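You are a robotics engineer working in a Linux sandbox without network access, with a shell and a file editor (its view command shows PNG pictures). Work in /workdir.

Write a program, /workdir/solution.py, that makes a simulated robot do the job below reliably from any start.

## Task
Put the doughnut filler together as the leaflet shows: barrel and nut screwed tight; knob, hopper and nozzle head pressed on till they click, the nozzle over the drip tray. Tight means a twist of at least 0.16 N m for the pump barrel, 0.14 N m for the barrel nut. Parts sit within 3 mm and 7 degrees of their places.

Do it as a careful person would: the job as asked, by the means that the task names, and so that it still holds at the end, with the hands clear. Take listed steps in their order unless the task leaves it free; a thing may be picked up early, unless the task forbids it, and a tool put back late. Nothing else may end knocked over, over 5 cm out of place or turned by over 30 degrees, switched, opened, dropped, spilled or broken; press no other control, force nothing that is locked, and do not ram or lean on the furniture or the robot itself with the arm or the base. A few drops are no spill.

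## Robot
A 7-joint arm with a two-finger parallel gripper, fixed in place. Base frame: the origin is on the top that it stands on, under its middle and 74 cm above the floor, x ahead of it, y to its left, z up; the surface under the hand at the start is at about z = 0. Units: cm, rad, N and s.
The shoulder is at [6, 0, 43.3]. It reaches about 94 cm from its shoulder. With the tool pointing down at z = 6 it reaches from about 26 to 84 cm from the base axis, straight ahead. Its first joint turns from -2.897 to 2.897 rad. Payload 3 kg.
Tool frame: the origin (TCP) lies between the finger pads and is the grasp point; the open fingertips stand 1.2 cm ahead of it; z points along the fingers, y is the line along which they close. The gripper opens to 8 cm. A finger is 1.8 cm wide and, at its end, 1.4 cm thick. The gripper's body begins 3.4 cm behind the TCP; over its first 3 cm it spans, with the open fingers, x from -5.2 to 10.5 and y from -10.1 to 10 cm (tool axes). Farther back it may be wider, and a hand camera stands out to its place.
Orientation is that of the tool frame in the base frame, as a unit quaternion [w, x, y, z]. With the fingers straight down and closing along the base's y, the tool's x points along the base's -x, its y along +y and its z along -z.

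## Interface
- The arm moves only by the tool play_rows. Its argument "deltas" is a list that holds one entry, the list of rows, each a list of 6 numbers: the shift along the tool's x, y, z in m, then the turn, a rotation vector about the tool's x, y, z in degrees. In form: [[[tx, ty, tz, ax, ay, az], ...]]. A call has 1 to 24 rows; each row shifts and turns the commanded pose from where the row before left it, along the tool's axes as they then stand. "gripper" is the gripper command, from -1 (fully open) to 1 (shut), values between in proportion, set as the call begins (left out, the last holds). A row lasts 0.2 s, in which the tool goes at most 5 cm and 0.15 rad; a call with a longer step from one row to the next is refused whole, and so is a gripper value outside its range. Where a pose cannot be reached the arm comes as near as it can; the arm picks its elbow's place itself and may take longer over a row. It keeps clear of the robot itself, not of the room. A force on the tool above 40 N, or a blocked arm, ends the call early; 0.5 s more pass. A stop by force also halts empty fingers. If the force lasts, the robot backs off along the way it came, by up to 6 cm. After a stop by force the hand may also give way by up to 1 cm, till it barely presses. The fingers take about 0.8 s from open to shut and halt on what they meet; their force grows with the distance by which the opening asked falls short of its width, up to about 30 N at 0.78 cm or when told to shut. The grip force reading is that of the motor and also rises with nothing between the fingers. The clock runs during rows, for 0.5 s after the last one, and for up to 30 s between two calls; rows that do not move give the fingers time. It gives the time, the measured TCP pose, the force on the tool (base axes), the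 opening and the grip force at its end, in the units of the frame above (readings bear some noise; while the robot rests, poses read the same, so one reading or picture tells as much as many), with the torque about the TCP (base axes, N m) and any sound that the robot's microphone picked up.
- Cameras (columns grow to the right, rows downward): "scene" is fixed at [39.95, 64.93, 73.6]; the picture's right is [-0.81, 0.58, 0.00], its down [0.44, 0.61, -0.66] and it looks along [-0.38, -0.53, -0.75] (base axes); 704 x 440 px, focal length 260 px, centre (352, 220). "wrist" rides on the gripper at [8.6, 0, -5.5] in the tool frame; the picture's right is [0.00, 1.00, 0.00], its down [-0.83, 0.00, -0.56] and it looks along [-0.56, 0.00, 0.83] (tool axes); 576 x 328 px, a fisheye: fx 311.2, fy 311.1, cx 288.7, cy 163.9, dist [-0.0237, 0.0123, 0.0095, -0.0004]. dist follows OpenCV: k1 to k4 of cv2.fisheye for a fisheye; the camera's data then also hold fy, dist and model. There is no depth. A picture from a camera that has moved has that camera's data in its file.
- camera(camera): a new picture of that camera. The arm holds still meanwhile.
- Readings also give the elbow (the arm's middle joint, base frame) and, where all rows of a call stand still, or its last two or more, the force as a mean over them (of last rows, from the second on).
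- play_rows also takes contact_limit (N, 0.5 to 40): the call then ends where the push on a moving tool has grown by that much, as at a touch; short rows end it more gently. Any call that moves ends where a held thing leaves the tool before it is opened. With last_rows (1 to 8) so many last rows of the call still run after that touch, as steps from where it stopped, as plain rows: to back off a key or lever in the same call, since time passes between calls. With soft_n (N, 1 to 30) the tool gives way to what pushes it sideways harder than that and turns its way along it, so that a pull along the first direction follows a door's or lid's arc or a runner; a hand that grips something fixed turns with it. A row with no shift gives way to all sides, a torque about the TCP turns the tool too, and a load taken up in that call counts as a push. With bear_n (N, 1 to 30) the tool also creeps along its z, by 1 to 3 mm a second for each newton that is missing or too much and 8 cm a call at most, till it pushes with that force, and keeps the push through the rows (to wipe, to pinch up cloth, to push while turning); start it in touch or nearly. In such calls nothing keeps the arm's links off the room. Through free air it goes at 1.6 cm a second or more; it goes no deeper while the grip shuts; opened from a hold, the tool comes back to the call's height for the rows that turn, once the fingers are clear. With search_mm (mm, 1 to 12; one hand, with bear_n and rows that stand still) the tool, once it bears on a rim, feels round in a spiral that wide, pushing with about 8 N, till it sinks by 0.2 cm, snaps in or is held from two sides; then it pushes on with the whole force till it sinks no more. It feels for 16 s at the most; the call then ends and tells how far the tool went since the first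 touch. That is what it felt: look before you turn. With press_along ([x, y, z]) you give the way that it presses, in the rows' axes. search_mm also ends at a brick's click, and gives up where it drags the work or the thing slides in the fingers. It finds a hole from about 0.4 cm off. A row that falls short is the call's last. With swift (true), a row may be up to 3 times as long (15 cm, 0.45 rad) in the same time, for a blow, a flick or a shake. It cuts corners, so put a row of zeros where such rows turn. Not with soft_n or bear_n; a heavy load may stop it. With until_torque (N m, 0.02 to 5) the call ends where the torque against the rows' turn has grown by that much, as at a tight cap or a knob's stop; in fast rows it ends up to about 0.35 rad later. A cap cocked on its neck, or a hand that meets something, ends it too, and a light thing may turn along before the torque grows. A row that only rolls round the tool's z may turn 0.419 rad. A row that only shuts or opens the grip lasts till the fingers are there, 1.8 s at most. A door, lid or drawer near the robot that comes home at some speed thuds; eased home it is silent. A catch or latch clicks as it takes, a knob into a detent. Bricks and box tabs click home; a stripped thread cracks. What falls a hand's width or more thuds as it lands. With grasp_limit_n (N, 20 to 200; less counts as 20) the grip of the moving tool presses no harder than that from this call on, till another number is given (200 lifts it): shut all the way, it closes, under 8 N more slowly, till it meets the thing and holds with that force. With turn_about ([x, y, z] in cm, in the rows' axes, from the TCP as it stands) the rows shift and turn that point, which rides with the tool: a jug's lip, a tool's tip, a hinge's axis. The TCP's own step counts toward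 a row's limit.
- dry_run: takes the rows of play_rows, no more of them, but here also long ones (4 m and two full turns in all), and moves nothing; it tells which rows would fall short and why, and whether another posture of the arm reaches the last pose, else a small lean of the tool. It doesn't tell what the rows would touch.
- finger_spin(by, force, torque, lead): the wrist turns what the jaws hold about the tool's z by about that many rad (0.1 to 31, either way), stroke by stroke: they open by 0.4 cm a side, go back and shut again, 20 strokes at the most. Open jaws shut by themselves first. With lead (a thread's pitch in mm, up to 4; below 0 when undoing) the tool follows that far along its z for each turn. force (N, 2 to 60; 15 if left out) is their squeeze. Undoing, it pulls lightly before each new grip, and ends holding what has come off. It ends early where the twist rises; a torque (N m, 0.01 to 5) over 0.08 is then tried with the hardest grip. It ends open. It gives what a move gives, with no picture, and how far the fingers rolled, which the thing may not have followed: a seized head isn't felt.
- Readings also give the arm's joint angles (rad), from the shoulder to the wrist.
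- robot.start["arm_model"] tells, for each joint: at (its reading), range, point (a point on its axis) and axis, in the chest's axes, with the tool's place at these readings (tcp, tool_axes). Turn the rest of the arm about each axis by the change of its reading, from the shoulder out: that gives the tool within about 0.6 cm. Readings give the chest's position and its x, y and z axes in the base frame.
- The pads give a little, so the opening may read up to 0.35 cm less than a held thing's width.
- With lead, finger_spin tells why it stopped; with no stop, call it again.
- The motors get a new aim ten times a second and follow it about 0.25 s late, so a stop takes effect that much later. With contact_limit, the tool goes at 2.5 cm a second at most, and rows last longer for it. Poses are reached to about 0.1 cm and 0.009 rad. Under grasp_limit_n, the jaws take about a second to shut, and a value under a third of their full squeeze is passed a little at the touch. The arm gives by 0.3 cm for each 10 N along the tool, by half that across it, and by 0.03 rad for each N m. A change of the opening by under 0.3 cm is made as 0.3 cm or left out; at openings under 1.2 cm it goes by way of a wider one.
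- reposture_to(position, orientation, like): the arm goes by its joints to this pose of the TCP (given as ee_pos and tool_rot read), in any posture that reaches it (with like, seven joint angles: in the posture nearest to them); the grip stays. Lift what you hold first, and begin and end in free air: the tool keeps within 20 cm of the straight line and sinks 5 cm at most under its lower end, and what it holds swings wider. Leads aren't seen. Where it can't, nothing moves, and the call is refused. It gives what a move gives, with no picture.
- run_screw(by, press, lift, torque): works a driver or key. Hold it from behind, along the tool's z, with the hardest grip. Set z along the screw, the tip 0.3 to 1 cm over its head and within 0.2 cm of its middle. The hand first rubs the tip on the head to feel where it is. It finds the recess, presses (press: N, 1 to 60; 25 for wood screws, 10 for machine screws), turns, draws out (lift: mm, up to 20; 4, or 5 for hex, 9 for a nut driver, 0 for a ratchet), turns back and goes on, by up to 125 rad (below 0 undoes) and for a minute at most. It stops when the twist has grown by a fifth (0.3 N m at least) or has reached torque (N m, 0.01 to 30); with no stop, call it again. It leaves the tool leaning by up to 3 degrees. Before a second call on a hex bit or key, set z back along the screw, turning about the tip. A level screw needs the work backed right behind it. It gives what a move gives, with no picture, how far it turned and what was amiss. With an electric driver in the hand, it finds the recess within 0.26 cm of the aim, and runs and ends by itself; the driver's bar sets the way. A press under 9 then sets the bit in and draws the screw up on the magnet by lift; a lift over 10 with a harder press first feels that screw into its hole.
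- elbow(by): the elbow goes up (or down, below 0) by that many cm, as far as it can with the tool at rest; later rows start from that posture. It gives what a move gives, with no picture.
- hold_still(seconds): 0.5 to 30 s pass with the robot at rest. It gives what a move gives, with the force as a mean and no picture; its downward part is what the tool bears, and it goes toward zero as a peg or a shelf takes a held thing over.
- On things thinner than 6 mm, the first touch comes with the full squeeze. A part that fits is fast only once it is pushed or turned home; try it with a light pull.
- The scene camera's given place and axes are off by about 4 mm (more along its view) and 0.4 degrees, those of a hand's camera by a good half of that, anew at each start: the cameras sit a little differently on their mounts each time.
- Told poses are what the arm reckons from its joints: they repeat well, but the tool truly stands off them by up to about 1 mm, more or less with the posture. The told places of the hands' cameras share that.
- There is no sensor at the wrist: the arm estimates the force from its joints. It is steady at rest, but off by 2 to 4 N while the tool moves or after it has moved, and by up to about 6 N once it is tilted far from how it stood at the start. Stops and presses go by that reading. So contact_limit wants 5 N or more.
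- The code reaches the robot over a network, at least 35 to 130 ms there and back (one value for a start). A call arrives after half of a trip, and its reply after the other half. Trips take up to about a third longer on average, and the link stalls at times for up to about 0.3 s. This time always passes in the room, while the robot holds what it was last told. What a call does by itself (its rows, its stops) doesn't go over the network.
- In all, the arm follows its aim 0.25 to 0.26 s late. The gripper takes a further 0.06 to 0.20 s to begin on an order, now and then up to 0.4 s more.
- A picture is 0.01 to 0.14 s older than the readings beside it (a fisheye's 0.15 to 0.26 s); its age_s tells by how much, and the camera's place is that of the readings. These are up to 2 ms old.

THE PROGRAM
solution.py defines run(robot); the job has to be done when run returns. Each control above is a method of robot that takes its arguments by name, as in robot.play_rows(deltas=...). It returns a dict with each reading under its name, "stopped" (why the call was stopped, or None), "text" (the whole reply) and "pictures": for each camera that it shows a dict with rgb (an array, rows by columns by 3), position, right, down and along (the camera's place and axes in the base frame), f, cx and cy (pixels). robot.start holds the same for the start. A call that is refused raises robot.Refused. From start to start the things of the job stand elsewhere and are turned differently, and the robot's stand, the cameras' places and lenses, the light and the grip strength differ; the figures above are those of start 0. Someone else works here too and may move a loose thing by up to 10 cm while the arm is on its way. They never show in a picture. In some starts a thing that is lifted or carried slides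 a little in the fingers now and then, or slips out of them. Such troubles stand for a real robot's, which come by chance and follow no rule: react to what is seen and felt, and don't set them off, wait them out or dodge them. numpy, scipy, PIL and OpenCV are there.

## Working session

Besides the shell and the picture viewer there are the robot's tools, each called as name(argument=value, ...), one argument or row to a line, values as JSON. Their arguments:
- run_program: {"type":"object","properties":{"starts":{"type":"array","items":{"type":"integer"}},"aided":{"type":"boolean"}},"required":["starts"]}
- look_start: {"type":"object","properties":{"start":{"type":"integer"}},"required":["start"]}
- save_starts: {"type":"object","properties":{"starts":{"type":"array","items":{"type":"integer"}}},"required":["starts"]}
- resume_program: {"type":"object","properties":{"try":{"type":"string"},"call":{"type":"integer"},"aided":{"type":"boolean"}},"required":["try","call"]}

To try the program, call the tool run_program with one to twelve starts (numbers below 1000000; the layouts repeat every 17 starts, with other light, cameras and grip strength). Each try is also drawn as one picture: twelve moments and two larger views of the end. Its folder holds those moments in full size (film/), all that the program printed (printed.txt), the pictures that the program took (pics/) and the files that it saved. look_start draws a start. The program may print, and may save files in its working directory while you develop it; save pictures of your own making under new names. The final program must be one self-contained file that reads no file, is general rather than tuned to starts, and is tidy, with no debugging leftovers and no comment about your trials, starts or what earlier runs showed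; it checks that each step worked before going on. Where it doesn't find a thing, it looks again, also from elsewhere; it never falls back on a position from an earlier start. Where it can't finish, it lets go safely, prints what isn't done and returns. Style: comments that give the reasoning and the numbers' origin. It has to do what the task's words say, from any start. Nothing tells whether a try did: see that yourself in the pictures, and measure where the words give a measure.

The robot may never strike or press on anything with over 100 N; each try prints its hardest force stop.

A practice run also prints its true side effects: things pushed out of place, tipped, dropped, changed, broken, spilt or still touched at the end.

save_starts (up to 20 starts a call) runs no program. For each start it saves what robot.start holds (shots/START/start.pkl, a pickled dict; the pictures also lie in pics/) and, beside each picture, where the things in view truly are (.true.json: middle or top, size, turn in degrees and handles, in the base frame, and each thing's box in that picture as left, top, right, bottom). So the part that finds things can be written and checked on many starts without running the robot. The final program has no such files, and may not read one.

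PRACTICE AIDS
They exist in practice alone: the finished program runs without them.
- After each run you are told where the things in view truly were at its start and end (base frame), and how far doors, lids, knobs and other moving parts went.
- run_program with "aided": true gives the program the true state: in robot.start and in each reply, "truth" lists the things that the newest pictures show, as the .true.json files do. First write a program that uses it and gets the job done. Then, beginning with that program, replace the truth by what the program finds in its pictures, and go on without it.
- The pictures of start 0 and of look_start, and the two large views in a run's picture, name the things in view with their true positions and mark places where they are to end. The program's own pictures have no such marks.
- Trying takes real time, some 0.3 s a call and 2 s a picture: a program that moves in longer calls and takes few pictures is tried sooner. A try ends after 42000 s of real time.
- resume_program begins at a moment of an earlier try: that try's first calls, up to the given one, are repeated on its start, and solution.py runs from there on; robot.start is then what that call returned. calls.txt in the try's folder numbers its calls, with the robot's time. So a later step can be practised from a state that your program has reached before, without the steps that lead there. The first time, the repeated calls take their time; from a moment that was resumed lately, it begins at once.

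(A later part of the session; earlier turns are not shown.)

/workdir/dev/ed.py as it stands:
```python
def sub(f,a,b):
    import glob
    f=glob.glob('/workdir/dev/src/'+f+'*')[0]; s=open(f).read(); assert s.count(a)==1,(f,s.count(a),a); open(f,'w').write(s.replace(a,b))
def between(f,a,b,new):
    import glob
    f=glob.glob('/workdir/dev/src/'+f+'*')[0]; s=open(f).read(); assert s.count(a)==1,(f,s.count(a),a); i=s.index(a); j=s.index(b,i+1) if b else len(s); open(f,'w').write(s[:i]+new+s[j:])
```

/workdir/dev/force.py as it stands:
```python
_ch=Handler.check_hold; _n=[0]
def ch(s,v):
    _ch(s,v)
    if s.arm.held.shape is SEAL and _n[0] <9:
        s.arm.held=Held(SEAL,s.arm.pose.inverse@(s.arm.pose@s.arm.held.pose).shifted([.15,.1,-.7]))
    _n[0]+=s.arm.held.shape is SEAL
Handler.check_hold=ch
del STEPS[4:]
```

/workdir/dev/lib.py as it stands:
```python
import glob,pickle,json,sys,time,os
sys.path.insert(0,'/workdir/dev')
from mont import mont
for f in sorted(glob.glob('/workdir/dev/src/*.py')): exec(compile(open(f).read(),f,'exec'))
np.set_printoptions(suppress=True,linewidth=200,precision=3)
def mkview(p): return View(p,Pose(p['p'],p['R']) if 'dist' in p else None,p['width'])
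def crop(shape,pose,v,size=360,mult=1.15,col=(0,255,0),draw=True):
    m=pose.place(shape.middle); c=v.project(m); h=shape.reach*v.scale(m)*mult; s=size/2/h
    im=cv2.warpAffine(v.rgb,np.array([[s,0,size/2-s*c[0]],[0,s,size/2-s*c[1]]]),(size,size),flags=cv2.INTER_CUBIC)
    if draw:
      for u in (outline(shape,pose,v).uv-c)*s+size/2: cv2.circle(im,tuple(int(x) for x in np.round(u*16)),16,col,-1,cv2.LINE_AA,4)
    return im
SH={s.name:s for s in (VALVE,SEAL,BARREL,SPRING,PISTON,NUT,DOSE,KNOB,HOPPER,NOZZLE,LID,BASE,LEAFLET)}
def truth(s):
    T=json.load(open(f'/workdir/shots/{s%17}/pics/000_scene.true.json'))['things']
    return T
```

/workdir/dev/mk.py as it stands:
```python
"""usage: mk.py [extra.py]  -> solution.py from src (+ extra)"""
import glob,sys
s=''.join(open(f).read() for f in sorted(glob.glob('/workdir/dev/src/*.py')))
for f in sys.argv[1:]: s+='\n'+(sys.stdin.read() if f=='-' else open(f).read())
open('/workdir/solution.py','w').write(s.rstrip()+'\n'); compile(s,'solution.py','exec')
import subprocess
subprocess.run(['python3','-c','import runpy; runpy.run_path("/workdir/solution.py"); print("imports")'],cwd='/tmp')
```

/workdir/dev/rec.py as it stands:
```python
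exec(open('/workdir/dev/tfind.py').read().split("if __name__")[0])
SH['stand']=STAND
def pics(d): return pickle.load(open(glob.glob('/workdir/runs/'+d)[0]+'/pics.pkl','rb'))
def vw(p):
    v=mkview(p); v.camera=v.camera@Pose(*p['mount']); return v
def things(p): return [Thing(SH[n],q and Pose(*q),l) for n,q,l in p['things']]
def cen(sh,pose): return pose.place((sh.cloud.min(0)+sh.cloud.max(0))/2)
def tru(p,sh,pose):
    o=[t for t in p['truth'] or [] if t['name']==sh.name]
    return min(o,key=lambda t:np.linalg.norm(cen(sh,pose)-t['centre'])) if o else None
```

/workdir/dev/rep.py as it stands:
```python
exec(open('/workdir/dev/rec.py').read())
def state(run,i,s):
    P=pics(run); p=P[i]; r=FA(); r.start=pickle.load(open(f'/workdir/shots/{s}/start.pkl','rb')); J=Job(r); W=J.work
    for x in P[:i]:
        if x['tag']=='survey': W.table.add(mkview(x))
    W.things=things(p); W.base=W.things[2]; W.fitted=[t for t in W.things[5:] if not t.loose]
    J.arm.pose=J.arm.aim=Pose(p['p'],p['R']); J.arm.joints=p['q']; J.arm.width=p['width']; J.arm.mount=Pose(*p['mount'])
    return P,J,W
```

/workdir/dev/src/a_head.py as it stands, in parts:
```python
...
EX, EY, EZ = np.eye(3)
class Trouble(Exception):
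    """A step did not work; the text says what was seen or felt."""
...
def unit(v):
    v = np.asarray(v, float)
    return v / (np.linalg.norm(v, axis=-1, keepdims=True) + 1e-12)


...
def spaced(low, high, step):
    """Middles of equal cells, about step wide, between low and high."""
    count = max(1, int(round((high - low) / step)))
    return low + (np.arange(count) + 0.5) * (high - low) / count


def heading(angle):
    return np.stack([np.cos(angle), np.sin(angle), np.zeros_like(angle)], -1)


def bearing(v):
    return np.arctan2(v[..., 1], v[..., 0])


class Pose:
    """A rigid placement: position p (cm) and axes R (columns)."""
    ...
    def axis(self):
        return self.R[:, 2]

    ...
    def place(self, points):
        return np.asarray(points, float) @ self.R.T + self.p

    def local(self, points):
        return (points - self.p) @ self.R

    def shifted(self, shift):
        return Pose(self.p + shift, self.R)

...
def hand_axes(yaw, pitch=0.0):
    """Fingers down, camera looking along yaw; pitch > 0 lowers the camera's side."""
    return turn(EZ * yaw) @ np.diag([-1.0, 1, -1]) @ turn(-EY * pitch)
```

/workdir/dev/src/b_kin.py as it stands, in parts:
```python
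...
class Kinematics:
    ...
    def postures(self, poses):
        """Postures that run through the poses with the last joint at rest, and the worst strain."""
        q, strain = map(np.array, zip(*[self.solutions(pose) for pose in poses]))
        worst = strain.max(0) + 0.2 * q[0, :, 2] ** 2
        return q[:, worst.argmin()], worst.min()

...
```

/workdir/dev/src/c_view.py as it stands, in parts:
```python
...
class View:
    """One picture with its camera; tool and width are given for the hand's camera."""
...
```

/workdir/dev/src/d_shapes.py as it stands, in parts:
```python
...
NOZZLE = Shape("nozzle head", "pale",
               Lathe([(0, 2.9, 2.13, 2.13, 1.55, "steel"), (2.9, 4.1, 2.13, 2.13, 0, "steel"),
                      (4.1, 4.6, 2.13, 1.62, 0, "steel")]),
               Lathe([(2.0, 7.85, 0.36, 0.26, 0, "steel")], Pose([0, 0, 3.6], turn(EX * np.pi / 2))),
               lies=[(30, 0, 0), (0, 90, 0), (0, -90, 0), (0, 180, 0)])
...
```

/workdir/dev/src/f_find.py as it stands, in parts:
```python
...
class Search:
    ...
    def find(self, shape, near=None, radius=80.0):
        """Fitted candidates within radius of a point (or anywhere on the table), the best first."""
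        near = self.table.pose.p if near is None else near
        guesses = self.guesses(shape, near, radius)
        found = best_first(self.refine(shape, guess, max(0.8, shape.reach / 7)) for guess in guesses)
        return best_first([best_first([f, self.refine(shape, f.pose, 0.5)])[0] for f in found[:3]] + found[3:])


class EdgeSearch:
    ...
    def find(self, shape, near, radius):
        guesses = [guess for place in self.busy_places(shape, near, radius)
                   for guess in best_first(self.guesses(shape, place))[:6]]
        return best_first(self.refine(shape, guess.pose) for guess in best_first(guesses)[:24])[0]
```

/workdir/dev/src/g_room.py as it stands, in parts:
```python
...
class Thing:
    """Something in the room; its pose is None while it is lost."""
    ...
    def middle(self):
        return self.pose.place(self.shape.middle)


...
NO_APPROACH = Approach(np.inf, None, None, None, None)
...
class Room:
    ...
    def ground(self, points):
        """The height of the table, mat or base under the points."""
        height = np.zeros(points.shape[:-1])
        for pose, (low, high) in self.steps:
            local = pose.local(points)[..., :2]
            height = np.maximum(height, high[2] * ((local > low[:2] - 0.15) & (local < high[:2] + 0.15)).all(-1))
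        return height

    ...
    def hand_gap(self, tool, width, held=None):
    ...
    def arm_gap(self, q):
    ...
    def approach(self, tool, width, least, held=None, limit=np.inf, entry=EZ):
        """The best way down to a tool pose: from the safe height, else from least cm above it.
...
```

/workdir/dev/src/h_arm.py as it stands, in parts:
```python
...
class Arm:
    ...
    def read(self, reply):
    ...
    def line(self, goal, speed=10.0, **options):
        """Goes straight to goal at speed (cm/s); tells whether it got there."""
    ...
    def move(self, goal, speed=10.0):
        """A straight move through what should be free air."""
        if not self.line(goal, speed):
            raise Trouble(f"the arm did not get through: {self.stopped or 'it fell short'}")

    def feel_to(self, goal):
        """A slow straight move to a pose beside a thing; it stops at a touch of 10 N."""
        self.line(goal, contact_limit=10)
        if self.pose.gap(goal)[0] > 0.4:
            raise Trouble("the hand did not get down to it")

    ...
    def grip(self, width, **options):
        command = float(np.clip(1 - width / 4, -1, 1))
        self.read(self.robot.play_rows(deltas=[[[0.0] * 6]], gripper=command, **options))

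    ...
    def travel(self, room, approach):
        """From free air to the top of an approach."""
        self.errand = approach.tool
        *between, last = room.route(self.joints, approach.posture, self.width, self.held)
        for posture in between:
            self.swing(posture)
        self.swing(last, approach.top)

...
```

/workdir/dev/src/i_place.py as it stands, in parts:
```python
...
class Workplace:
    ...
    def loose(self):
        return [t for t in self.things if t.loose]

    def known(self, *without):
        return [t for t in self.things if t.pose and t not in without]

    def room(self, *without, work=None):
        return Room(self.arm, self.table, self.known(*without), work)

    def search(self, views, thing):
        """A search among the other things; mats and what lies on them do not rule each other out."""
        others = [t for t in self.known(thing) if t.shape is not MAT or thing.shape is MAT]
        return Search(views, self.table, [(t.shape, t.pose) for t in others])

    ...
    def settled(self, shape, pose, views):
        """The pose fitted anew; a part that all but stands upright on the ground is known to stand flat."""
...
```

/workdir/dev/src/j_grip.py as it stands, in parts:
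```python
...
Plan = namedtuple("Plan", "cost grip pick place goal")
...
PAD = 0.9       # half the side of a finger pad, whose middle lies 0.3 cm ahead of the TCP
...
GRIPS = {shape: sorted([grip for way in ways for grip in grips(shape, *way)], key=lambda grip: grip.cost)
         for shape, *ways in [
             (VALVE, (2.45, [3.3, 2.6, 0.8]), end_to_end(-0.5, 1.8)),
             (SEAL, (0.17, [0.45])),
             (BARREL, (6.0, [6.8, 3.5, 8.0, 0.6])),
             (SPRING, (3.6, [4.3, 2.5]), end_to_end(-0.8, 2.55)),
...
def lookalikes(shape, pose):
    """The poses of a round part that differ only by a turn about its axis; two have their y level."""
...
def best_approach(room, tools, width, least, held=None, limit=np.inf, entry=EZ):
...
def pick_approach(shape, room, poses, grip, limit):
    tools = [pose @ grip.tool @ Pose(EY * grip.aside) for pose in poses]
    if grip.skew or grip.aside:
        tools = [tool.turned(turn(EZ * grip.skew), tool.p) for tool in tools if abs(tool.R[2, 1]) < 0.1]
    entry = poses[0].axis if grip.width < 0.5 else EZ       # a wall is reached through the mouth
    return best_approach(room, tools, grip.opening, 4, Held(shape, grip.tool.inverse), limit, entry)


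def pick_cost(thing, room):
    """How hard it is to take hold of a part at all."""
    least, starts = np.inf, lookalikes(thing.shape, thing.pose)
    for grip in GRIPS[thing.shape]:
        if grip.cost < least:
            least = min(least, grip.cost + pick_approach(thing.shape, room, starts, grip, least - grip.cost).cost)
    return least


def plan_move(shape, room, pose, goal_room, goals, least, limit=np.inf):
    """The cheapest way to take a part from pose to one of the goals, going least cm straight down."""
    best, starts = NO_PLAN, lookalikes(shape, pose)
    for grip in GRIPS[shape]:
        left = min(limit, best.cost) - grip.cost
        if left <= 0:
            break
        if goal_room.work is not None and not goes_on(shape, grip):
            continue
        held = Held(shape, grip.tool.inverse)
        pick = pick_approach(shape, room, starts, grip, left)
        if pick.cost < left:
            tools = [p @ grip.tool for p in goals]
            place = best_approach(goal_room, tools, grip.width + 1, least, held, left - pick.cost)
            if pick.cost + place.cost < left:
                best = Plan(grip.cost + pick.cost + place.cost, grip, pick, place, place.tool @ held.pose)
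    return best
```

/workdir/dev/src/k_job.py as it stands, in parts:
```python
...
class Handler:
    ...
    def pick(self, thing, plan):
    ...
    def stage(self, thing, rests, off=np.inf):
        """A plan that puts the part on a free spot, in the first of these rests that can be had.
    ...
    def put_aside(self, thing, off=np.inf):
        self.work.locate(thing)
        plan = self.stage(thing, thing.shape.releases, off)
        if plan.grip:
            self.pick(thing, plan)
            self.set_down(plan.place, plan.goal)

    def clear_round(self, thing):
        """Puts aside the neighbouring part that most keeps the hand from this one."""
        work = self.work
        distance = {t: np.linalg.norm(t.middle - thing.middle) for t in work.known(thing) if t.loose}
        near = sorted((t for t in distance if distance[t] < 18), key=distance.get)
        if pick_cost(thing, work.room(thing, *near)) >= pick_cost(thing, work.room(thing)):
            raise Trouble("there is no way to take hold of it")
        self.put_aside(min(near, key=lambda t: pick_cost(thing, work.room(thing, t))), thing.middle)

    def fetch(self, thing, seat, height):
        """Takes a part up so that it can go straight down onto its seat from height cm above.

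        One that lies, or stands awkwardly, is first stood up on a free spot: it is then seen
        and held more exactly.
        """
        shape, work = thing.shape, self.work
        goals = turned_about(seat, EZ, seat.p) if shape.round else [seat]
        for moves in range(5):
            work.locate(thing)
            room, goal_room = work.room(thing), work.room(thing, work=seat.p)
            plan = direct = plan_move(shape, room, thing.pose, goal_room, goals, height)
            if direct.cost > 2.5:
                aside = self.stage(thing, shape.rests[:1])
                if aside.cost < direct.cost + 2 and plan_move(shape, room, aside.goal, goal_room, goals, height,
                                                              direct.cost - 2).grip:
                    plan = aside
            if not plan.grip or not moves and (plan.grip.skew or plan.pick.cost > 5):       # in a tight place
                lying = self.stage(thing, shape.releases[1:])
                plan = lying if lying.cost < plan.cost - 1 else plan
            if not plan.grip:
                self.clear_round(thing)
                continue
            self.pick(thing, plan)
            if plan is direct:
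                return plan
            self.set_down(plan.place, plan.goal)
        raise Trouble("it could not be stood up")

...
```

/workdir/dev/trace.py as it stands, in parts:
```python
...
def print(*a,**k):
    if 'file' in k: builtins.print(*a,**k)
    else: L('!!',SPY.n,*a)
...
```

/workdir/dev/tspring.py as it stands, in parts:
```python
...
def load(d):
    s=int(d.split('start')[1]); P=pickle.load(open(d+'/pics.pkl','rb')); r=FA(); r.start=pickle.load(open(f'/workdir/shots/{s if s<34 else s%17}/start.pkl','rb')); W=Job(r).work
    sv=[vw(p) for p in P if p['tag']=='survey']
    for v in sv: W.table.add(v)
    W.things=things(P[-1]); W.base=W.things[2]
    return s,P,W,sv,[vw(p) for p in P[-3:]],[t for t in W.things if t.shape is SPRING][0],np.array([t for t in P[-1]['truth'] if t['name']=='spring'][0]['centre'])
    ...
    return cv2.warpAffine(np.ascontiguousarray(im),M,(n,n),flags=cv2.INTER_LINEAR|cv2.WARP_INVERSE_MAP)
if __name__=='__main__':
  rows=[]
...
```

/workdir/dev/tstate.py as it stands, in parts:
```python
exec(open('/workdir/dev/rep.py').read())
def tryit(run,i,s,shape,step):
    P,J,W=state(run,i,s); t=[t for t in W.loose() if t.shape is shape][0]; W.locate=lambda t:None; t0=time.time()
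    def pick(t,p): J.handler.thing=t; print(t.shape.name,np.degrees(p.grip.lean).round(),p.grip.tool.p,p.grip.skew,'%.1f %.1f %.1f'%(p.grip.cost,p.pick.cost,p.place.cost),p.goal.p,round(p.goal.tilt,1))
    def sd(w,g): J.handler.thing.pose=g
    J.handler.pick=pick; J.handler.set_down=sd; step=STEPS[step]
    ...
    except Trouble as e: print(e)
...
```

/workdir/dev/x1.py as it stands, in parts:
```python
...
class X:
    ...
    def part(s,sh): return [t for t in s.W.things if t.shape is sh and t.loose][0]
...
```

View /workdir/a.png

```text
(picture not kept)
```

```bash
cd /workdir && sed -n 1,203p dev/src/g_room.py
```

```text
# ------------------------------------------------------------ keeping clear

class Thing:
    """Something in the room; its pose is None while it is lost."""

    def __init__(self, shape, pose=None, loose=True):
        self.shape, self.pose, self.loose = shape, pose, loose
        self.leads = []     # places where it may be, not yet looked at closely
        self.astray = False     # it may have fallen, and lie anyhow, even on the filler
        self.missed_at = np.inf     # its middle when it last seemed to be gone

    @property
    def middle(self):
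        return self.pose.place(self.shape.middle)


Held = namedtuple("Held", "shape pose")     # the pose is in the tool frame
# A way down from top by near (3 cm off) to tool, and the arm's posture at the top.
Approach = namedtuple("Approach", "cost tool near top posture")
NO_APPROACH = Approach(np.inf, None, None, None, None)

# The tallest part is 11.5 cm high on a mat, so above this height a moved part cannot be struck.
SAFE_HEIGHT = 12.5
AMPLE = 3.0     # more room than this is worth nothing
# Capsules (link, end, end, radius) round the arm, measured in the scene camera's pictures.
ARM_CAPSULES = [(0, (0, -6, 0), (0, 6, 0), 6.0), (1, (0, 0, -30), (0, 0, -18), 6.0),
                (1, (0, 7, -18), (0, 7.5, 0), 5.0), (2, (0, 0, 0), (-8.8, 0, 0), 5.5),
                (3, (0, 0, -14), (0, 0, -25), 4.8)]


def crowding(gap):
    """The cost of having only this much room."""
    return np.inf if gap < 0.15 else 1.5 / gap - 1.5 / AMPLE


class Room:
    """Plans the arm's moves between the given things."""

    def __init__(self, arm, table, things, work=None):
        """work: a point; the fittings on the upright line through it are meant to be touched."""
        self.kinematics, self.failed, self.table, self.work = arm.kinematics, arm.failed, table, work
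        self.steps = [(t.pose, piece.ends) for t in things if t.shape in (MAT, BASE)
                      for piece in t.shape.pieces if isinstance(piece, Block)]
        self.safe_height = max([SAFE_HEIGHT] + [STUB_TOP + t.shape.height + 1 for t in things if t.astray])
        solid = [t for t in things if t.shape is not MAT]
        self.points = np.vstack([t.pose.place(t.shape.cloud) for t in solid])
        # The robot keeps 0.8 cm off its own stand by itself, and would fall short of a nearer pose.
        self.margin = np.concatenate([[0.8 * (t.shape is STAND)] * len(t.shape.cloud) for t in solid])
        if work is not None:
            keep = (np.linalg.norm((self.points - work)[:, :2], axis=1) > 2.8) | (self.points[:, 2] < DECK + 0.1)
            self.points, self.margin = self.points[keep], self.margin[keep]
        self.tree = cKDTree(self.points)

    def around(self, point, radius):
        near = self.tree.query_ball_point(point, radius + AMPLE + 1, return_sorted=False)
        return self.points[near], self.margin[near]

    def ground(self, points):
        """The height of the table, mat or base under the points."""
        height = np.zeros(points.shape[:-1])
        for pose, (low, high) in self.steps:
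            local = pose.local(points)[..., :2]
            height = np.maximum(height, high[2] * ((local > low[:2] - 0.15) & (local < high[:2] + 0.15)).all(-1))
        return height

    def free_spots(self, near):
        """Level places with room round them, in easy reach; the best first."""
        spots = grid([-50, -70], [75, 70], 2.0).reshape(-1, 3)
        out = np.linalg.norm((spots - self.kinematics.shoulder)[:, :2], axis=1)
        ground = self.ground(spots[:, None] + 5 * heading(spaced(0, 2 * np.pi, 0.4)))
        room = np.minimum(cKDTree(self.points[:, :2]).query(spots[:, :2])[0], self.table.room(spots) - 6)
        merit = np.minimum(room, 13) - 0.3 * np.maximum(np.abs(out - 50), 8)
        merit -= 0.04 * np.linalg.norm(spots - near, axis=1)
        merit[(np.ptp(ground, axis=1) > 0) | (room < 7) | (out < 33) | (out > 72)] = -np.inf
        while merit.max() > -np.inf:
            i = merit.argmax()
            yield spots[i] + EZ * ground[i, 0]
            merit[np.linalg.norm(spots - spots[i], axis=1) < 8] = -np.inf

    def wall_gap(self, points):
        """Walls and windows begin some 4 cm beyond the table, except where the robot stands."""
        out = np.linalg.norm((points - self.kinematics.shoulder)[..., :2], axis=-1)
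        return np.maximum(self.table.room(points) + 3, 34 - out).min()

    def hand_gap(self, tool, width, held=None):
        fingers = finger_boxes(width)
        corners = tool.place(np.vstack([BODY_CORNERS, *box_corners(fingers)]))
        body, tips = slice(len(BODY_CORNERS)), slice(len(BODY_CORNERS), None)
        # Only the fingertips may come near the ground; it is known well, so their gap counts more.
        ground = self.ground(corners)
        height = corners[:, 2] - ground
        gap = min(AMPLE, height[body].min(), 0.8 + 10 * height[tips].min(), self.wall_gap(corners))
        if gap > 0:
            points, margin = self.around(tool.place([0, 0, -7]), 13.5)
            local = tool.local(points)
            near = (np.abs(local[:, 0]) < 4) & (points[:, 2] > min(ground[tips].max() + 0.1, corners[:, 2].min()))
            gap = (body_gaps(local) - margin).min(initial=gap)
            gap = (box_gaps(local[near], fingers) - margin[near]).min(initial=gap)
        if held and gap > 0:
            pose = tool @ held.pose
            points, margin = self.around(pose.place(held.shape.middle), held.shape.reach)
            gap = (held.shape.tree.query(pose.local(points))[0] - margin).min(initial=gap)
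        return gap

    def arm_gap(self, q):
        links, gap = self.kinematics.links(q), AMPLE
        for link, *ends, radius in ARM_CAPSULES:
            a, b = ends = links[link].place(ends)
            points, margin = self.around((a + b) / 2, np.linalg.norm(b - a) / 2 + radius)
            along = np.clip((points - a) @ (b - a) / ((b - a) @ (b - a)), 0, 1)
            gaps = np.linalg.norm(points - a - along[:, None] * (b - a), axis=1) - margin
            gap = min(gap, gaps.min(initial=min(ends[:, 2].min(), self.wall_gap(ends))) - radius)
        return gap

    @staticmethod
    def lowest(tool, held=None):
        """The height of the lowest point of the hand and its load."""
        low = tool.place(np.vstack([BODY_CORNERS, *box_corners(finger_boxes(8))]))[:, 2].min()
        return min(low, (tool @ held.pose).place(held.shape.cloud)[:, 2].min()) if held else low

    def approach(self, tool, width, least, held=None, limit=np.inf, entry=EZ):
        """The best way down to a tool pose: from the safe height, else from least cm above it.

        The last 3 cm come from the direction entry; beside the robot's plate the rest slants off it.
        """
        outward = (tool.p - np.clip(tool.p, *PLATE.ends)) * [1, 1, 0]
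        slant = 0.4 * unit(outward) * (np.linalg.norm(outward) < 4.5 and tool.p[2] < DECK)

        def raised(rise):
            return tool.shifted(entry * min(rise, 3) + (EZ + slant) * max(0, rise - 3))

        most = max(least, self.safe_height - self.lowest(tool, held) + 3 * (1 - entry[2]))
        risk = 4.0 * sum(np.less(tool.gap(pose), (1.5, 0.4)).all() for pose in self.failed)
        tight = 0.0
        for rise in np.arange(0, most + 0.1, 3.0):
            tight = max(tight, crowding(self.hand_gap(raised(rise), width)))
            if risk + tight >= limit:
                return NO_APPROACH
        best = NO_APPROACH
        for rise in np.linspace(most, least, 1 + int((most - least + 2) / 3)):
            cost = risk + tight + 0.3 * (most - rise)
            if cost >= min(limit, best.cost):
                break
            q, strain = self.kinematics.postures([raised(rise), raised(rise / 2), tool])
            if cost + strain < min(limit, best.cost):
                cost += strain + crowding(min(self.arm_gap(q[0]), self.arm_gap(q[2])))
                if cost < best.cost:
                    best = Approach(cost, tool, raised(3), raised(rise), q[0])
        return best

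    def sweep_cost(self, start, end, width, held, setting_out):
        """The risk of a move on which the joints turn evenly: little room, or low over the table.

        An arm that sets out from what seems too tight a place may go wherever the room grows.
        """
        steps = 2 + int(np.abs(end - start) @ [60, 60, 45, 50, 25, 25, 12] / 4)    # levers in cm
        cost, before, widest = 0.0, None, np.inf
        for q in np.linspace(start, end, steps + 1)[:-1]:
            tool = self.kinematics.tool(q)
            low = self.lowest(tool, held)
            gap = min(self.hand_gap(tool, width, held), self.arm_gap(q), low - 0.5)
            if before:
                cost += 4 * crowding(max(gap, 0.3) if gap > widest - 0.1 else gap)
                cost += 0.3 * max(0, self.safe_height - 0.7 - low) * np.linalg.norm((tool.p - before.p)[:2])
                widest = max(widest, gap)
            elif setting_out:
                widest = gap
            if cost == np.inf:
                break
            before = tool
        return cost

    def route(self, start, end, width, held):
        """Postures that lead from start to end, by way of higher ones where that is safer."""
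        nodes = [start, end]
        for q in (start, end):
            tool = self.kinematics.tool(q)
            # An easy posture with the hand pointing down, 38 cm out from the shoulder and 40 cm up.
            nodes.append(np.array([bearing(tool.p - self.kinematics.shoulder), -0.45, 0, 2.65, 0, 0.94, q[6]]))
            if abs(q[4]) > 1.5:     # a wrist that is turned over needs more height to turn back
                nodes.append(np.r_[nodes[-1][0], -0.3, 0, 2.2, q[4:]])
            inward = unit((self.table.pose.p - tool.p) * [1, 1, 0])
            for shift in (5 * EZ, 12 * EZ, 20 * EZ, 12 * (EZ + inward)):
                raised, strain = self.kinematics.nearest(q, tool.shifted(shift))
                if np.linalg.norm(raised - q) + 0.1 * strain < 2:
                    nodes.append(raised)
        queue, reached = [(0.0, True, [0])], set()
        while queue:
            cost, checked, path = heapq.heappop(queue)
            if path[-1] in reached or cost == np.inf:
                continue
            if not checked:     # a leg's risk is worked out only once it matters
                risk = self.sweep_cost(nodes[path[-2]], nodes[path[-1]], width, held, len(path) == 2)
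                heapq.heappush(queue, (cost + risk, True, path))
            elif path[-1] == 1:
                return [nodes[i] for i in path[1:]]
            else:
                reached.add(path[-1])
                for i, q in enumerate(nodes):
                    heapq.heappush(queue, (cost + 1 + np.abs(q - nodes[path[-1]]).max(), False, path + [i]))
        raise OutOfReach("there is no clear way for the arm")
```

```bash
cd /workdir && cat dev/world.py dev/tfall.py | cut -c1-220; sed -n 75,112p dev/src/a_head.py
```

```text
exec(open('/workdir/dev/cal.py').read())
SH['drying mat']=MAT
def world(s):
    st=pickle.load(open(f'/workdir/shots/{s}/start.pkl','rb')); k=Kinematics(st); tb=Table(View(st['pictures']['scene']))
    return k,tb,[Thing(STAND,Pose(),False)]+[Thing(SH[t['name']],truepose(t)) for t in alltruth(s) if t['name'] in SH]
exec(open('/workdir/dev/rep.py').read())
run,s=sys.argv[1],int(sys.argv[1].split('start')[1]); n=int(sys.argv[2]); rng=np.random.default_rng(s)
P=pics(run)
for k in map(int,sys.argv[3:]):
    step=STEPS[k]; shape=step.shape; i=[i for i,p in enumerate(P) if p['step']==k][0]
    for ri,rest in enumerate(shape.rests[1:] if shape is not NOZZLE else shape.rests[2:4]):
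      out=[]
      for _ in range(n):
        _,J,W=state(run,i,s); t=[t for t in W.loose() if t.shape is shape][0]; W.locate=lambda t:None; t0=time.time(); room=W.room(t)
        R=rest
        if shape is NOZZLE and abs(rest[2,0])>.9: R=turn(EX*.24)@rest
        while 1:
            f=rng.random(); spot=(t.middle*f+(1-f)*W.base.pose.p+rng.normal(0,6,3))*[1,1,0]; spot[2]=room.ground(spot)
            pose=shape.resting(turn(EZ*rng.uniform(0,7))@R,spot); c=pose.place(shape.cloud)
            if room.tree.query(c)[0].min()>.5 and np.ptp(room.ground(c))==0 and spot[2]<1 and W.table.room(spot)>3: break
        t.pose=pose; ch=[]
        def pick(t,p): J.handler.thing=t; ch.append('%s%d>%d'%('' if t.shape is shape else t.shape.name,p.cost,np.degrees(p.goal.tilt)))
        def sd(w,g): J.handler.thing.pose=g
        J.handler.pick=pick; J.handler.set_down=sd
        try: J.handler.fetch(t,J.seat(step).shifted(EZ*(step.lowest-step.seat)),step.clear+1.5-step.lowest)
        except Trouble as e: ch.append('FAIL%s gap%.1f'%(spot[:2].round(),room.tree.query(c)[0].min()))
        out.append(' '.join(ch)+' %ds'%(time.time()-t0))
      print(shape.name,np.degrees(Rotation.from_matrix(rest).as_rotvec()).round(),' | '.join(out),flush=True)
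    def inverse(self):
        return Pose(-self.p @ self.R, self.R.T)

    @property
    def axis(self):
        return self.R[:, 2]

    @property
    def tilt(self):
        return angle_between(self.axis, EZ)

    def place(self, points):
        return np.asarray(points, float) @ self.R.T + self.p

    def local(self, points):
        return (points - self.p) @ self.R

    def shifted(self, shift):
        return Pose(self.p + shift, self.R)

    def turned(self, rotation, about):
        return Pose(about + rotation @ (self.p - about), rotation @ self.R)

    def toward(self, other, share):
        return Pose(self.p + share * (other.p - self.p),
                    self.R @ turn(share * turn_vector(self.R.T @ other.R)))

    def gap(self, other):
        """Distance and angle to another pose."""
        return (np.linalg.norm(other.p - self.p),
                np.linalg.norm(turn_vector(self.R.T @ other.R)))


def hand_axes(yaw, pitch=0.0):
    """Fingers down, camera looking along yaw; pitch > 0 lowers the camera's side."""
    return turn(EZ * yaw) @ np.diag([-1.0, 1, -1]) @ turn(-EY * pitch)
```

```bash
cd /workdir && cat dev/rep.py | cut -c1-250; grep -n -A8 'def truepose' dev/cal.py | cut -c1-200; ls runs/051_start211/pics | tail -8 | tr '\n' ' '; cat runs/051_start211/pics/$(ls runs/051_start211/pics | grep json | tail -1) | tr -d ' \n' | cut -c1-500; sed -n '/^class View/,/def project/p' dev/src/c_view.py
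```

```text
exec(open('/workdir/dev/rec.py').read())
def state(run,i,s):
    P=pics(run); p=P[i]; r=FA(); r.start=pickle.load(open(f'/workdir/shots/{s}/start.pkl','rb')); J=Job(r); W=J.work
    for x in P[:i]:
        if x['tag']=='survey': W.table.add(mkview(x))
    W.things=things(p); W.base=W.things[2]; W.fitted=[t for t in W.things[5:] if not t.loose]
    J.arm.pose=J.arm.aim=Pose(p['p'],p['R']); J.arm.joints=p['q']; J.arm.width=p['width']; J.arm.mount=Pose(*p['mount'])
    return P,J,W
18:def truepose(t):
19-    sh=SH[t['name']]; R=turn(EZ*np.radians(t['yaw']))@turn(EY*np.radians(t['tilt']))
20-    return Pose(np.array(t['centre'])-R@((sh.cloud.min(0)+sh.cloud.max(0))/2),R)
21-def load(d):
22-    s=int(d.split('start')[1]); P=pickle.load(open(d+'/pics.pkl','rb')); V={}
23-    for p in P: V.setdefault(p['tag'],[]).append(mkview(p))
24-    parts={}
25-    for tag,vs in V.items():
26-        n=tag.rstrip('0123456789')
900_wrist.json 900_wrist.png 903_wrist.json 903_wrist.png 905_wrist.json 905_wrist.png 908_wrist.json 908_wrist.png {"position":[59.4,2.55,23.17],"right":[-0.1744,0.9847,0.0014],"down":[0.974,0.1723,0.1473],"along":[0.1449,0.027,-0.9891],"f":311.2,"cx":288.7,"cy":163.9,"fy":311.1,"dist":[-0.0237,0.0123,0.0095,-0.0004],"model":"fisheye","age_s":0.199}
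class View:
    """One picture with its camera; tool and width are given for the hand's camera."""

    def __init__(self, picture, tool=None, width=8.0):
        self.rgb = np.asarray(picture["rgb"])
        axes = np.array([picture["right"], picture["down"], picture["along"]]).T
        self.camera = Pose(picture["position"], turn(turn_vector(axes)))
        self.focal = np.array([picture["f"], picture.get("fy", picture["f"])])
        self.centre = np.array([picture["cx"], picture["cy"]])
        self.fisheye = picture.get("dist")
        self.screens = []       # things that may stand in the line of sight
        self.open = np.zeros(self.rgb.shape[:2], np.float32)     # 1 where the room is seen
        self.open[2:-2, 2:-2] = 1
        if tool is not None:
            for corners in box_corners(finger_boxes(width) + [[-0.12] * 3, [0.12] * 3]):
                outline = cv2.convexHull(self.project(tool.place(corners)).round().astype(np.int32))
                cv2.fillConvexPoly(self.open, outline, 0)
        # Edges are sought in brightness and in hue; wood grain has hardly any in hue.
        mix = np.array([[1 / 3, 1 / 3, 1 / 3], [0.7, 0, -0.7], [0.35, -0.7, 0.35]], np.float32)
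        channels = blur(self.rgb, 0.6) @ mix.T
        gx, gy = (cv2.Sobel(channels, -1, *order, scale=1 / 8) for order in ((1, 0), (0, 1)))
        self.tensor = np.dstack([(gx * gx).sum(2), (gx * gy).sum(2), (gy * gy).sum(2)]) * self.open[..., None]
        self.level = blur(channels[..., 0], 4) + 25
        self.colours = colour_classes(self.rgb)

    def pixels(self, local):
        """Pixel places of points given in the camera's frame."""
        if self.fisheye is None:
            return local[..., :2] / np.maximum(local[..., 2:], 1e-3) * self.focal + self.centre
        off_axis = np.hypot(local[..., 0], local[..., 1]) + 1e-9
        theta = np.minimum(np.arctan2(off_axis, local[..., 2]), 1.5)
        bent = theta * np.polyval([*self.fisheye[::-1], 1], theta ** 2)
        return local[..., :2] * (bent / off_axis)[..., None] * self.focal + self.centre

    def project(self, points):
```

```bash
cd /workdir && cat > dev/t211.py <<'E'
exec(open('/workdir/dev/rep.py').read())
import json
run='045_start109'; P=pics(run); i=[i for i,p in enumerate(P) if p['step']==11][0]
_,J,W=state(run,i,7); t=[t for t in W.loose() if t.shape is NOZZLE][0]
def pv(r,n):
    d=json.load(open(f'/workdir/runs/{r}/pics/{n}_wrist.json')); d['rgb']=cv2.imread(f'/workdir/runs/{r}/pics/{n}_wrist.png')[...,::-1].copy(); return View(d)
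V=[pv('051_start211',n) for n in (903,905,908)]
F=W.search(V,t).find(NOZZLE,np.array([63,3,2.]),6)
for f in F[:3]: print(round(f.score,2),f.pose.p,f.pose.axis,-f.pose.R[:,1])
t.pose=W.settled(NOZZLE,F[0].pose,V); room=W.room(t); print(t.pose.p,t.pose.axis,'leaflet',W.things[1].pose.local(t.pose.place([[0,0,0],[0,0,4.6]])))
if __name__=='__main__':
    print(pick_cost(t,room))
    out=[]
    for g in GRIPS[NOZZLE]:
        tool=t.pose@g.tool@Pose(EY*g.aside)
        if tool.axis[2]<-.3:
            out.append((round(min(room.hand_gap(tool.shifted(EZ*h),g.opening) for h in (0,3,6,9,12)),2),round(g.cost,1),round(np.degrees(g.lean)),g.tool.p.round(1).tolist(),tool.axis.round(2).tolist(),round(pick_approach(NOZZLE,room,[t.pose],g,np.inf).cost,1)))
    for o in sorted(out,reverse=True)[:10]: print(*o)
E
ls -la runs/045_start109/pics.pkl; python3 dev/t211.py
```

```text
-rw-r--r-- 1 agent agent 88939482 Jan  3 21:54 runs/045_start109/pics.pkl
0.46 [64.304  4.835  1.616] [-0.732 -0.681  0.032] [ 0.659 -0.719 -0.221]
0.33 [62.126  4.18  -1.143] [ 0.063 -0.396  0.916] [ 0.491 -0.787 -0.374]
0.32 [64.228  4.91   1.604] [-0.701 -0.712  0.025] [-0.709  0.701  0.077]
[64.3    4.839  1.614] [-0.732 -0.681  0.032] leaflet [[-19.644  -9.514   1.515]
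 [-19.788 -14.11    1.653]]
inf
0.54 7.5 -90 [0.8, 0.3, 2.6] [0.06, -0.11, -0.99] inf
0.54 5.5 -90 [0.8, 0.3, 2.6] [0.06, -0.11, -0.99] inf
0.33 10.7 70 [0.8, 0.3, 2.7] [0.31, 0.13, -0.94] inf
0.26 6.7 70 [0.8, 0.3, 2.7] [0.31, 0.13, -0.94] inf
0.26 4.7 70 [0.8, 0.3, 2.7] [0.31, 0.13, -0.94] inf
0.14 10.7 70 [0.8, 0.3, 2.7] [0.31, 0.13, -0.94] inf
0.13 11.5 -90 [0.8, 0.3, 2.6] [0.06, -0.11, -0.99] inf
0.0 17.7 -37 [0.9, -3.8, 3.6] [-0.54, 0.54, -0.65] inf
0.0 17.4 -30 [0.9, -3.8, 3.6] [-0.48, 0.48, -0.73] inf
0.0 17.0 20 [0.9, -3.5, 3.6] [0.06, -0.11, -0.99] inf
```

```bash
cd /workdir && cat > /tmp/q.py <<'E'
__name__='x'
exec(open('/workdir/dev/t211.py').read())
t.pose=t.pose.shifted(EZ*.5); print(t.pose.place((NOZZLE.cloud.min(0)+NOZZLE.cloud.max(0))/2))
out=[]
for g in GRIPS[NOZZLE]:
    tool=t.pose@g.tool@Pose(EY*g.aside)
    if tool.axis[2]<-.3:
        gs=[round(room.hand_gap(tool.shifted(EZ*h),g.opening),1) for h in (0,3,6,9,12)]
        if min(gs)>0.1:
            q,s=room.kinematics.postures([tool.shifted(EZ*4),tool.shifted(EZ*2),tool])
            out.append((min(gs),np.array(gs),round(g.cost,1),round(np.degrees(g.lean)),g.tool.p.round(1),tool.axis.round(2),round(s,1),s<99 and np.round([room.arm_gap(q[0]),room.arm_gap(q[2])],1),round(pick_approach(NOZZLE,room,[t.pose],g,np.inf).cost,1)))
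for o in sorted(out,key=lambda o:-o[0])[:10]: print(*o)
print(J.handler.stage(t,NOZZLE.releases).cost, J.handler.stage(t,NOZZLE.releases[1:]).cost)
E
python3 /tmp/q.py | tail -12; sed -n '/^def finger_boxes/,/^class Kinematics/p;/^BODY/,/^$/p' dev/src/*.py | head -50
```

```text
0.32 [64.228  4.91   1.604] [-0.701 -0.712  0.025] [-0.709  0.701  0.077]
[64.3    4.839  1.614] [-0.732 -0.681  0.032] leaflet [[-19.644  -9.514   1.515]
 [-19.788 -14.11    1.653]]
[64.502  1.217  1.547]
0.6 [0.6 0.9 1.2 2.  1.4] 5.5 -90 [0.8 0.3 2.6] [ 0.06 -0.11 -0.99] 0.0 [ 0.1 -3.2] inf
0.6 [0.6 0.9 1.2 2.  1.4] 7.5 -90 [0.8 0.3 2.6] [ 0.06 -0.11 -0.99] 0.0 [ 0.1 -3.2] inf
0.5 [0.5 1.9 1.8 2.7 3. ] 10.7 70 [0.8 0.3 2.7] [ 0.31  0.13 -0.94] 0.1 [-2.2 -3.7] inf
0.4 [0.4 1.3 1.8 2.7 3. ] 4.7 70 [0.8 0.3 2.7] [ 0.31  0.13 -0.94] 0.1 [-3.  -4.9] inf
0.4 [0.4 1.3 1.8 2.7 3. ] 6.7 70 [0.8 0.3 2.7] [ 0.31  0.13 -0.94] 0.1 [-3.  -4.9] inf
0.3 [0.3 2.1 2.4 3.  2.7] 11.5 -90 [0.8 0.3 2.6] [ 0.06 -0.11 -0.99] 0.0 [ 0.3 -3. ] inf
0.2 [0.2 0.5 1.4 2.5 2.4] 10.7 70 [0.8 0.3 2.7] [ 0.31  0.13 -0.94] 0.1 [-3.5 -5.5] inf
inf inf
def finger_boxes(width):
    """Both fingers at this opening, as (low, high) corners in the tool frame.

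    The tip's size is the data sheet's; the crank behind it was measured in the scene camera.
    """
    one = np.array([[[-0.9, 0.0, -0.7], [0.9, 1.4, 1.2]],
                    [[-1.0, 0.8, -1.5], [1.0, 2.0, -0.7]],
                    [[-1.05, 0.8, -3.7], [1.05, 2.65, -1.5]]]) + EY * width / 2
    return np.concatenate([one, np.sort(one * [1, -1, 1], axis=1)])


# Palm, flange with its handle and plug, the box on the palm's back, and the camera's stalk.
HAND_BOXES = np.array([[[-2.0, -10.2, -10.5], [2.0, 10.2, -3.4]],
                       [[-2.6, -10.2, -15.5], [2.6, 9.5, -10.5]],
                       [[-5.2, -1.9, -7.4], [-2.0, 1.9, -3.7]],
                       [[2.0, -0.6, -10.0], [7.2, 0.6, -6.5]]])
LENS = Pose([8.6, 0, -5.5], turn(-EY * 0.593))      # from the data sheet
CAMERA_BOX = np.array([[[-1.5, -1.4, -2.5], [1.5, 1.4, 0.1]]])      # seen from the lens
CORNERS = np.indices((2, 2, 2)).reshape(3, -1).T


def box_corners(boxes):
    return boxes[:, None, 0] + CORNERS * (boxes[:, 1] - boxes[:, 0])[:, None]


def box_gaps(points, boxes):
    """The distance of each point from the nearest of the boxes."""
    outside = np.maximum(boxes[:, None, 0] - points, points - boxes[:, None, 1]).clip(0)
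    return np.sqrt((outside ** 2).sum(2).min(0))


def body_gaps(points):
    """The distances of points in the tool frame from the hand without its fingers."""
    return np.minimum(box_gaps(points, HAND_BOXES), box_gaps(LENS.local(points), CAMERA_BOX))


BODY_CORNERS = np.vstack([*box_corners(HAND_BOXES), *LENS.place(box_corners(CAMERA_BOX))])
BODY_CORNERS = np.vstack([*box_corners(HAND_BOXES), *LENS.place(box_corners(CAMERA_BOX))])



def sample(image, uv):
    """Bilinear values of a picture at pixel places of any shape; 0 outside."""
    count = uv.size // 2
    grid = np.zeros((count // 256 + 1, 256, 2), np.float32)     # remap wants a 2-D grid
    grid.reshape(-1, 2)[:count] = uv.reshape(-1, 2)
    values = cv2.remap(image, grid, None, cv2.INTER_LINEAR)
    return values.reshape(-1, *image.shape[2:])[:count].reshape(uv.shape[:-1] + image.shape[2:])
```

```bash
cd /workdir && wc -l dev/x_*.py dev/force.py dev/tstate.py; cut -c1-260 dev/x_spring.py; sed -n '/^def spaced/,/^class Pose/p;/^def heading/,/^$/p' dev/src/a_head.py
```

```text
  19 dev/x_drop.py
  14 dev/x_ends.py
  13 dev/x_flip.py
  20 dev/x_keep.py
  26 dev/x_spring.py
   8 dev/force.py
   9 dev/tstate.py
 109 total
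def job(r):
    r.step=-1
    J=Job(r); W=J.work; arm=J.arm; H=J.handler
    arm.rise(max(0,32-arm.aim.p[2])); views=W.survey()
    T={}
    for p in PICS:
        for t in p['truth'] or []: T[t['name']]=t
    W.identify([t for t in W.things if t.shape in (LEAFLET,BASE,MAT)],views); n=len(PICS); W.measure_base(); del PICS[n:]
    for v in views: v.camera=v.camera@arm.mount
    for p in PICS: p['mount']=(arm.mount.p,arm.mount.R)
    W.identify(W.loose(),views)
    sp=[t for t in W.things if t.shape is SPRING][0]; c=np.array(T['spring']['centre'])
    if T['spring']['tilt']<45:
        del PICS[:]
        W.locate(sp); room=W.room(sp)
        spots=[m.pose.place([x,y,.5]) for m in W.known() if m.shape is MAT for x in range(-8,9,2) for y in range(-8,9,2)]
        spots=[s for s in spots if 35<np.linalg.norm(s[:2])<68]
        tr=cKDTree(room.points[:,:2]); spot=max(spots,key=lambda s:tr.query(s[:2])[0]); spot[2]=.5
        rest=SPRING.rests[int(abs(c[0])*10)%2]
        plan=plan_move(SPRING,room,sp.pose,room,resting_poses(SPRING,rest,spot),4)
        if not plan.grip: plan=plan_move(SPRING,room,sp.pose,room,resting_poses(SPRING,SPRING.rests[0],spot),4)
        H.pick(sp,plan); H.set_down(plan.place,plan.goal); c=sp.middle; arm.grip(8)
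        del PICS[:]; W.survey()
    vs=[]
    for _ in range(3): vs.append(W.look_at(sp,c,vs))
    L('done',c,[t for t in SPY.truth if t['name']=='spring'])
def spaced(low, high, step):
    """Middles of equal cells, about step wide, between low and high."""
    count = max(1, int(round((high - low) / step)))
    return low + (np.arange(count) + 0.5) * (high - low) / count


def heading(angle):
def heading(angle):
    return np.stack([np.cos(angle), np.sin(angle), np.zeros_like(angle)], -1)
    return np.stack([np.cos(angle), np.sin(angle), np.zeros_like(angle)], -1)



def bearing(v):
    return np.arctan2(v[..., 1], v[..., 0])


class Pose:
```

```bash
cd /workdir && python3 - <<'E'
exec(open('dev/ed.py').read())
sub('j_','''def pick_cost(thing, room):
    """How hard it is to take hold of a part at all."""
    least, starts = np.inf, lookalikes(thing.shape, thing.pose)
''','''def pick_cost(thing, room, limit=np.inf):
    """How hard it is to take hold of a part at all, up to a limit."""
    least, starts = limit, lookalikes(thing.shape, thing.pose)
''')
sub('j_','''                best = Plan(grip.cost + pick.cost + place.cost, grip, pick, place, place.tool @ held.pose)
    return best
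''','''                best = Plan(grip.cost + pick.cost + place.cost, grip, pick, place, place.tool @ held.pose)
    return best


def plan_push(thing, room, whole_room):
    """How the shut fingers can slide a part to where it is easier to grip: their way down, and their stroke.

    The whole room has the part in it, the other has not.
    """
    points = thing.pose.place(thing.shape.cloud)
    foot = np.array([*thing.middle[:2], points[:, 2].min()])
    play = min(0.5, room.tree.query(points)[0].min()) - 0.1
    least, best = np.inf, (NO_APPROACH, None)
    for length, way in product((4, 8, 14), heading(spaced(0, 2 * np.pi, 0.2))):
        track = points + way * np.arange(1, length + 1)[:, None, None]
        if (room.tree.query(track)[0].min() < play or room.table.room(track[-1]).min() < 6
                or (room.ground(track) > np.maximum(track[..., 2], room.ground(points)) + 0.2).any()):
            continue
        # The fingertips reach 1.7 cm from their middle, and come down 0.8 cm short of the part.
        ahead, beside = (points - foot) @ way, (points - foot) @ np.cross(EZ, way)
        start, stroke = foot + way * (ahead[np.abs(beside) < 1.7].min() - 2.5), way * (length + 1)
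        start[2] = max(foot[2], room.ground(start))
        tools = [Pose(start + EZ * (0.25 + PAD * abs(np.sin(lean))), hand_axes(yaw, lean)) @ Pose(-1.2 * EZ)
                 for yaw, lean in product(spaced(0, 2 * np.pi, 0.4), (0.0, 0.35, -0.35, -0.7))]
        tools = [tool for tool in tools if whole_room.hand_gap(tool, 0) > 0.3
                 and all(room.approach(tool.shifted(stroke * share), 0, 4, limit=8).tool for share in (0.3, 0.6, 1))]
        down = best_approach(whole_room, tools, 0, 4, limit=least - 0.3 * length)
        if down.tool:
            cost, moved = down.cost + 0.3 * length, Thing(thing.shape, thing.pose.shifted(way * length))
            cost += pick_cost(moved, room, least - cost + 1)
            if cost < least:
                least, best = cost, (down, stroke)
    return best
''')
between('k_','''    def clear_round(self, thing):''','''    def fetch(self''','''    def push_free(self, thing):
        arm, work = self.arm, self.work
        way, stroke = plan_push(thing, work.room(thing), work.room())
        if not way.tool:
            raise Trouble("there is no way to take hold of it")
        arm.grip(0)
        arm.travel(work.room(), way)
        arm.feel_to(way.near)
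        arm.feel_to(way.tool)
        arm.line(way.tool.shifted(stroke), contact_limit=10)
        thing.pose, thing.leads = thing.pose.shifted(arm.pose.p - way.tool.p), [thing.pose]
        arm.move(arm.aim.shifted(-0.7 * unit(stroke)))
        arm.move(arm.aim.shifted(way.top.p - way.tool.p))

    def clear_round(self, thing):
        """Puts aside the neighbouring part that most keeps the hand from this one, or else pushes it free."""
        work = self.work
        distance = {t: np.linalg.norm(t.middle - thing.middle) for t in work.known(thing) if t.loose}
        near = sorted((t for t in distance if distance[t] < 18), key=distance.get)
        if pick_cost(thing, work.room(thing, *near)) < pick_cost(thing, work.room(thing)):
            self.put_aside(min(near, key=lambda t: pick_cost(thing, work.room(thing, t))), thing.middle)
        else:
            self.push_free(thing)

''')
E
python3 dev/mk.py; cat > /tmp/q.py <<'E'
__name__='x'
exec(open('/workdir/dev/t211.py').read())
t.pose=t.pose.shifted(EZ*.5); t0=time.time()
w,s=plan_push(t,W.room(t),W.room()); print(time.time()-t0,w.cost,w.tool.p,w.tool.axis,s)
t.pose=t.pose.shifted(s-unit(s)); print(pick_cost(t,room),J.handler.stage(t,NOZZLE.releases).cost)
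E
head -3 dev/cal.py | cut -c1-200; python3 /tmp/q.py | tail -2
```

```text
imports
exec(open('/workdir/dev/lib.py').read())
def alltruth(s):
    T={}
[64.3    4.839  1.614] [-0.732 -0.681  0.032] leaflet [[-19.644  -9.514   1.515]
 [-19.788 -14.11    1.653]]Traceback (most recent call last):
  File "/tmp/q.py", line 4, in <module>
    w,s=plan_push(t,W.room(t),W.room()); print(time.time()-t0,w.cost,w.tool.p,w.tool.axis,s)
                                                                     ^^^^^^^^
AttributeError: 'NoneType' object has no attribute 'p'
```

```bash
cd /workdir && cat > /tmp/q.py <<'E'
__name__='x'
exec(open('/workdir/dev/t211.py').read())
t.pose=t.pose.shifted(EZ*.5); t0=time.time(); thing=t; whole_room=W.room()
points = thing.pose.place(thing.shape.cloud)
foot = np.array([*thing.middle[:2], points[:, 2].min()])
play = min(0.5, room.tree.query(points)[0].min()) - 0.1
print('@',foot,play)
for length, way in product((4, 8, 14), heading(spaced(0, 2 * np.pi, 0.4))):
    track = points + way * np.arange(1, length + 1)[:, None, None]
    a=(room.tree.query(track)[0].min() < play , room.table.room(track[-1]).min() < 6,(room.ground(track) > np.maximum(track[..., 2], room.ground(points)) + 0.2).any())
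    if any(a): continue
    ahead, beside = (points - foot) @ way, (points - foot) @ np.cross(EZ, way)
    start, stroke = foot + way * (ahead[np.abs(beside) < 1.7].min() - 2.5), way * (length + 1)
    start[2] = max(foot[2], room.ground(start))
    tools = [Pose(start + EZ * (0.25 + PAD * abs(np.sin(lean))), hand_axes(yaw, lean)) @ Pose(-1.2 * EZ)
                 for yaw, lean in product(spaced(0, 2 * np.pi, 0.4), (0.0, 0.35, -0.35, -0.7))]
    t1=[x for x in tools if whole_room.hand_gap(x, 0) > 0.3]
    t2=[x for x in t1 if all(room.approach(x.shifted(stroke * share), 0, 4, limit=8).tool for share in (0.3, 0.6, 1))]
    print('@',length,round(np.degrees(bearing(way))),len(t1),len(t2),round(best_approach(whole_room,t2,0,4).cost,1),round(pick_cost(Thing(t.shape,t.pose.shifted(way*length)),room),1))
E
python3 /tmp/q.py | grep @ | tr '\n' ' '
```

```text
@ [62.617  3.273 -0.015] -0.008501231624765723 @ 4 11 0 0 inf inf @ 4 34 0 0 inf inf @ 4 56 0 0 inf inf @ 4 79 0 0 inf inf @ 4 101 0 0 inf 19.6 @ 4 124 4 0 inf 7.7 @ 4 146 1 0 inf 7.3 @ 4 169 0 0 inf 8.7 @ 4 -169 0 0 inf inf @ 4 -146 0 0 inf inf @ 4 -79 7 0 inf 8.6 @ 4 -56 2 0 inf inf @ 4 -34 0 0 inf inf @ 4 -11 0 0 inf inf @ 8 11 0 0 inf inf @ 8 34 0 0 inf inf @ 8 56 0 0 inf inf @ 8 79 0 0 inf inf @ 8 101 0 0 inf inf @ 8 124 4 0 inf 7.2 @ 8 146 1 0 inf 6.5 @ 8 -56 2 0 inf 12.9 @ 8 -34 0 0 inf inf @ 8 -11 0 0 inf inf @ 14 11 0 0 inf inf @ 14 34 0 0 inf inf @ 14 56 0 0 inf inf @ 14 79 0 0 inf inf @ 14 101 0 0 inf 6.8 @ 14 124 4 0 inf 6.3 @ 14 146 1 0 inf 7.8 @ 14 -34 0 0 inf inf @ 14 -11 0 0 inf inf 
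```

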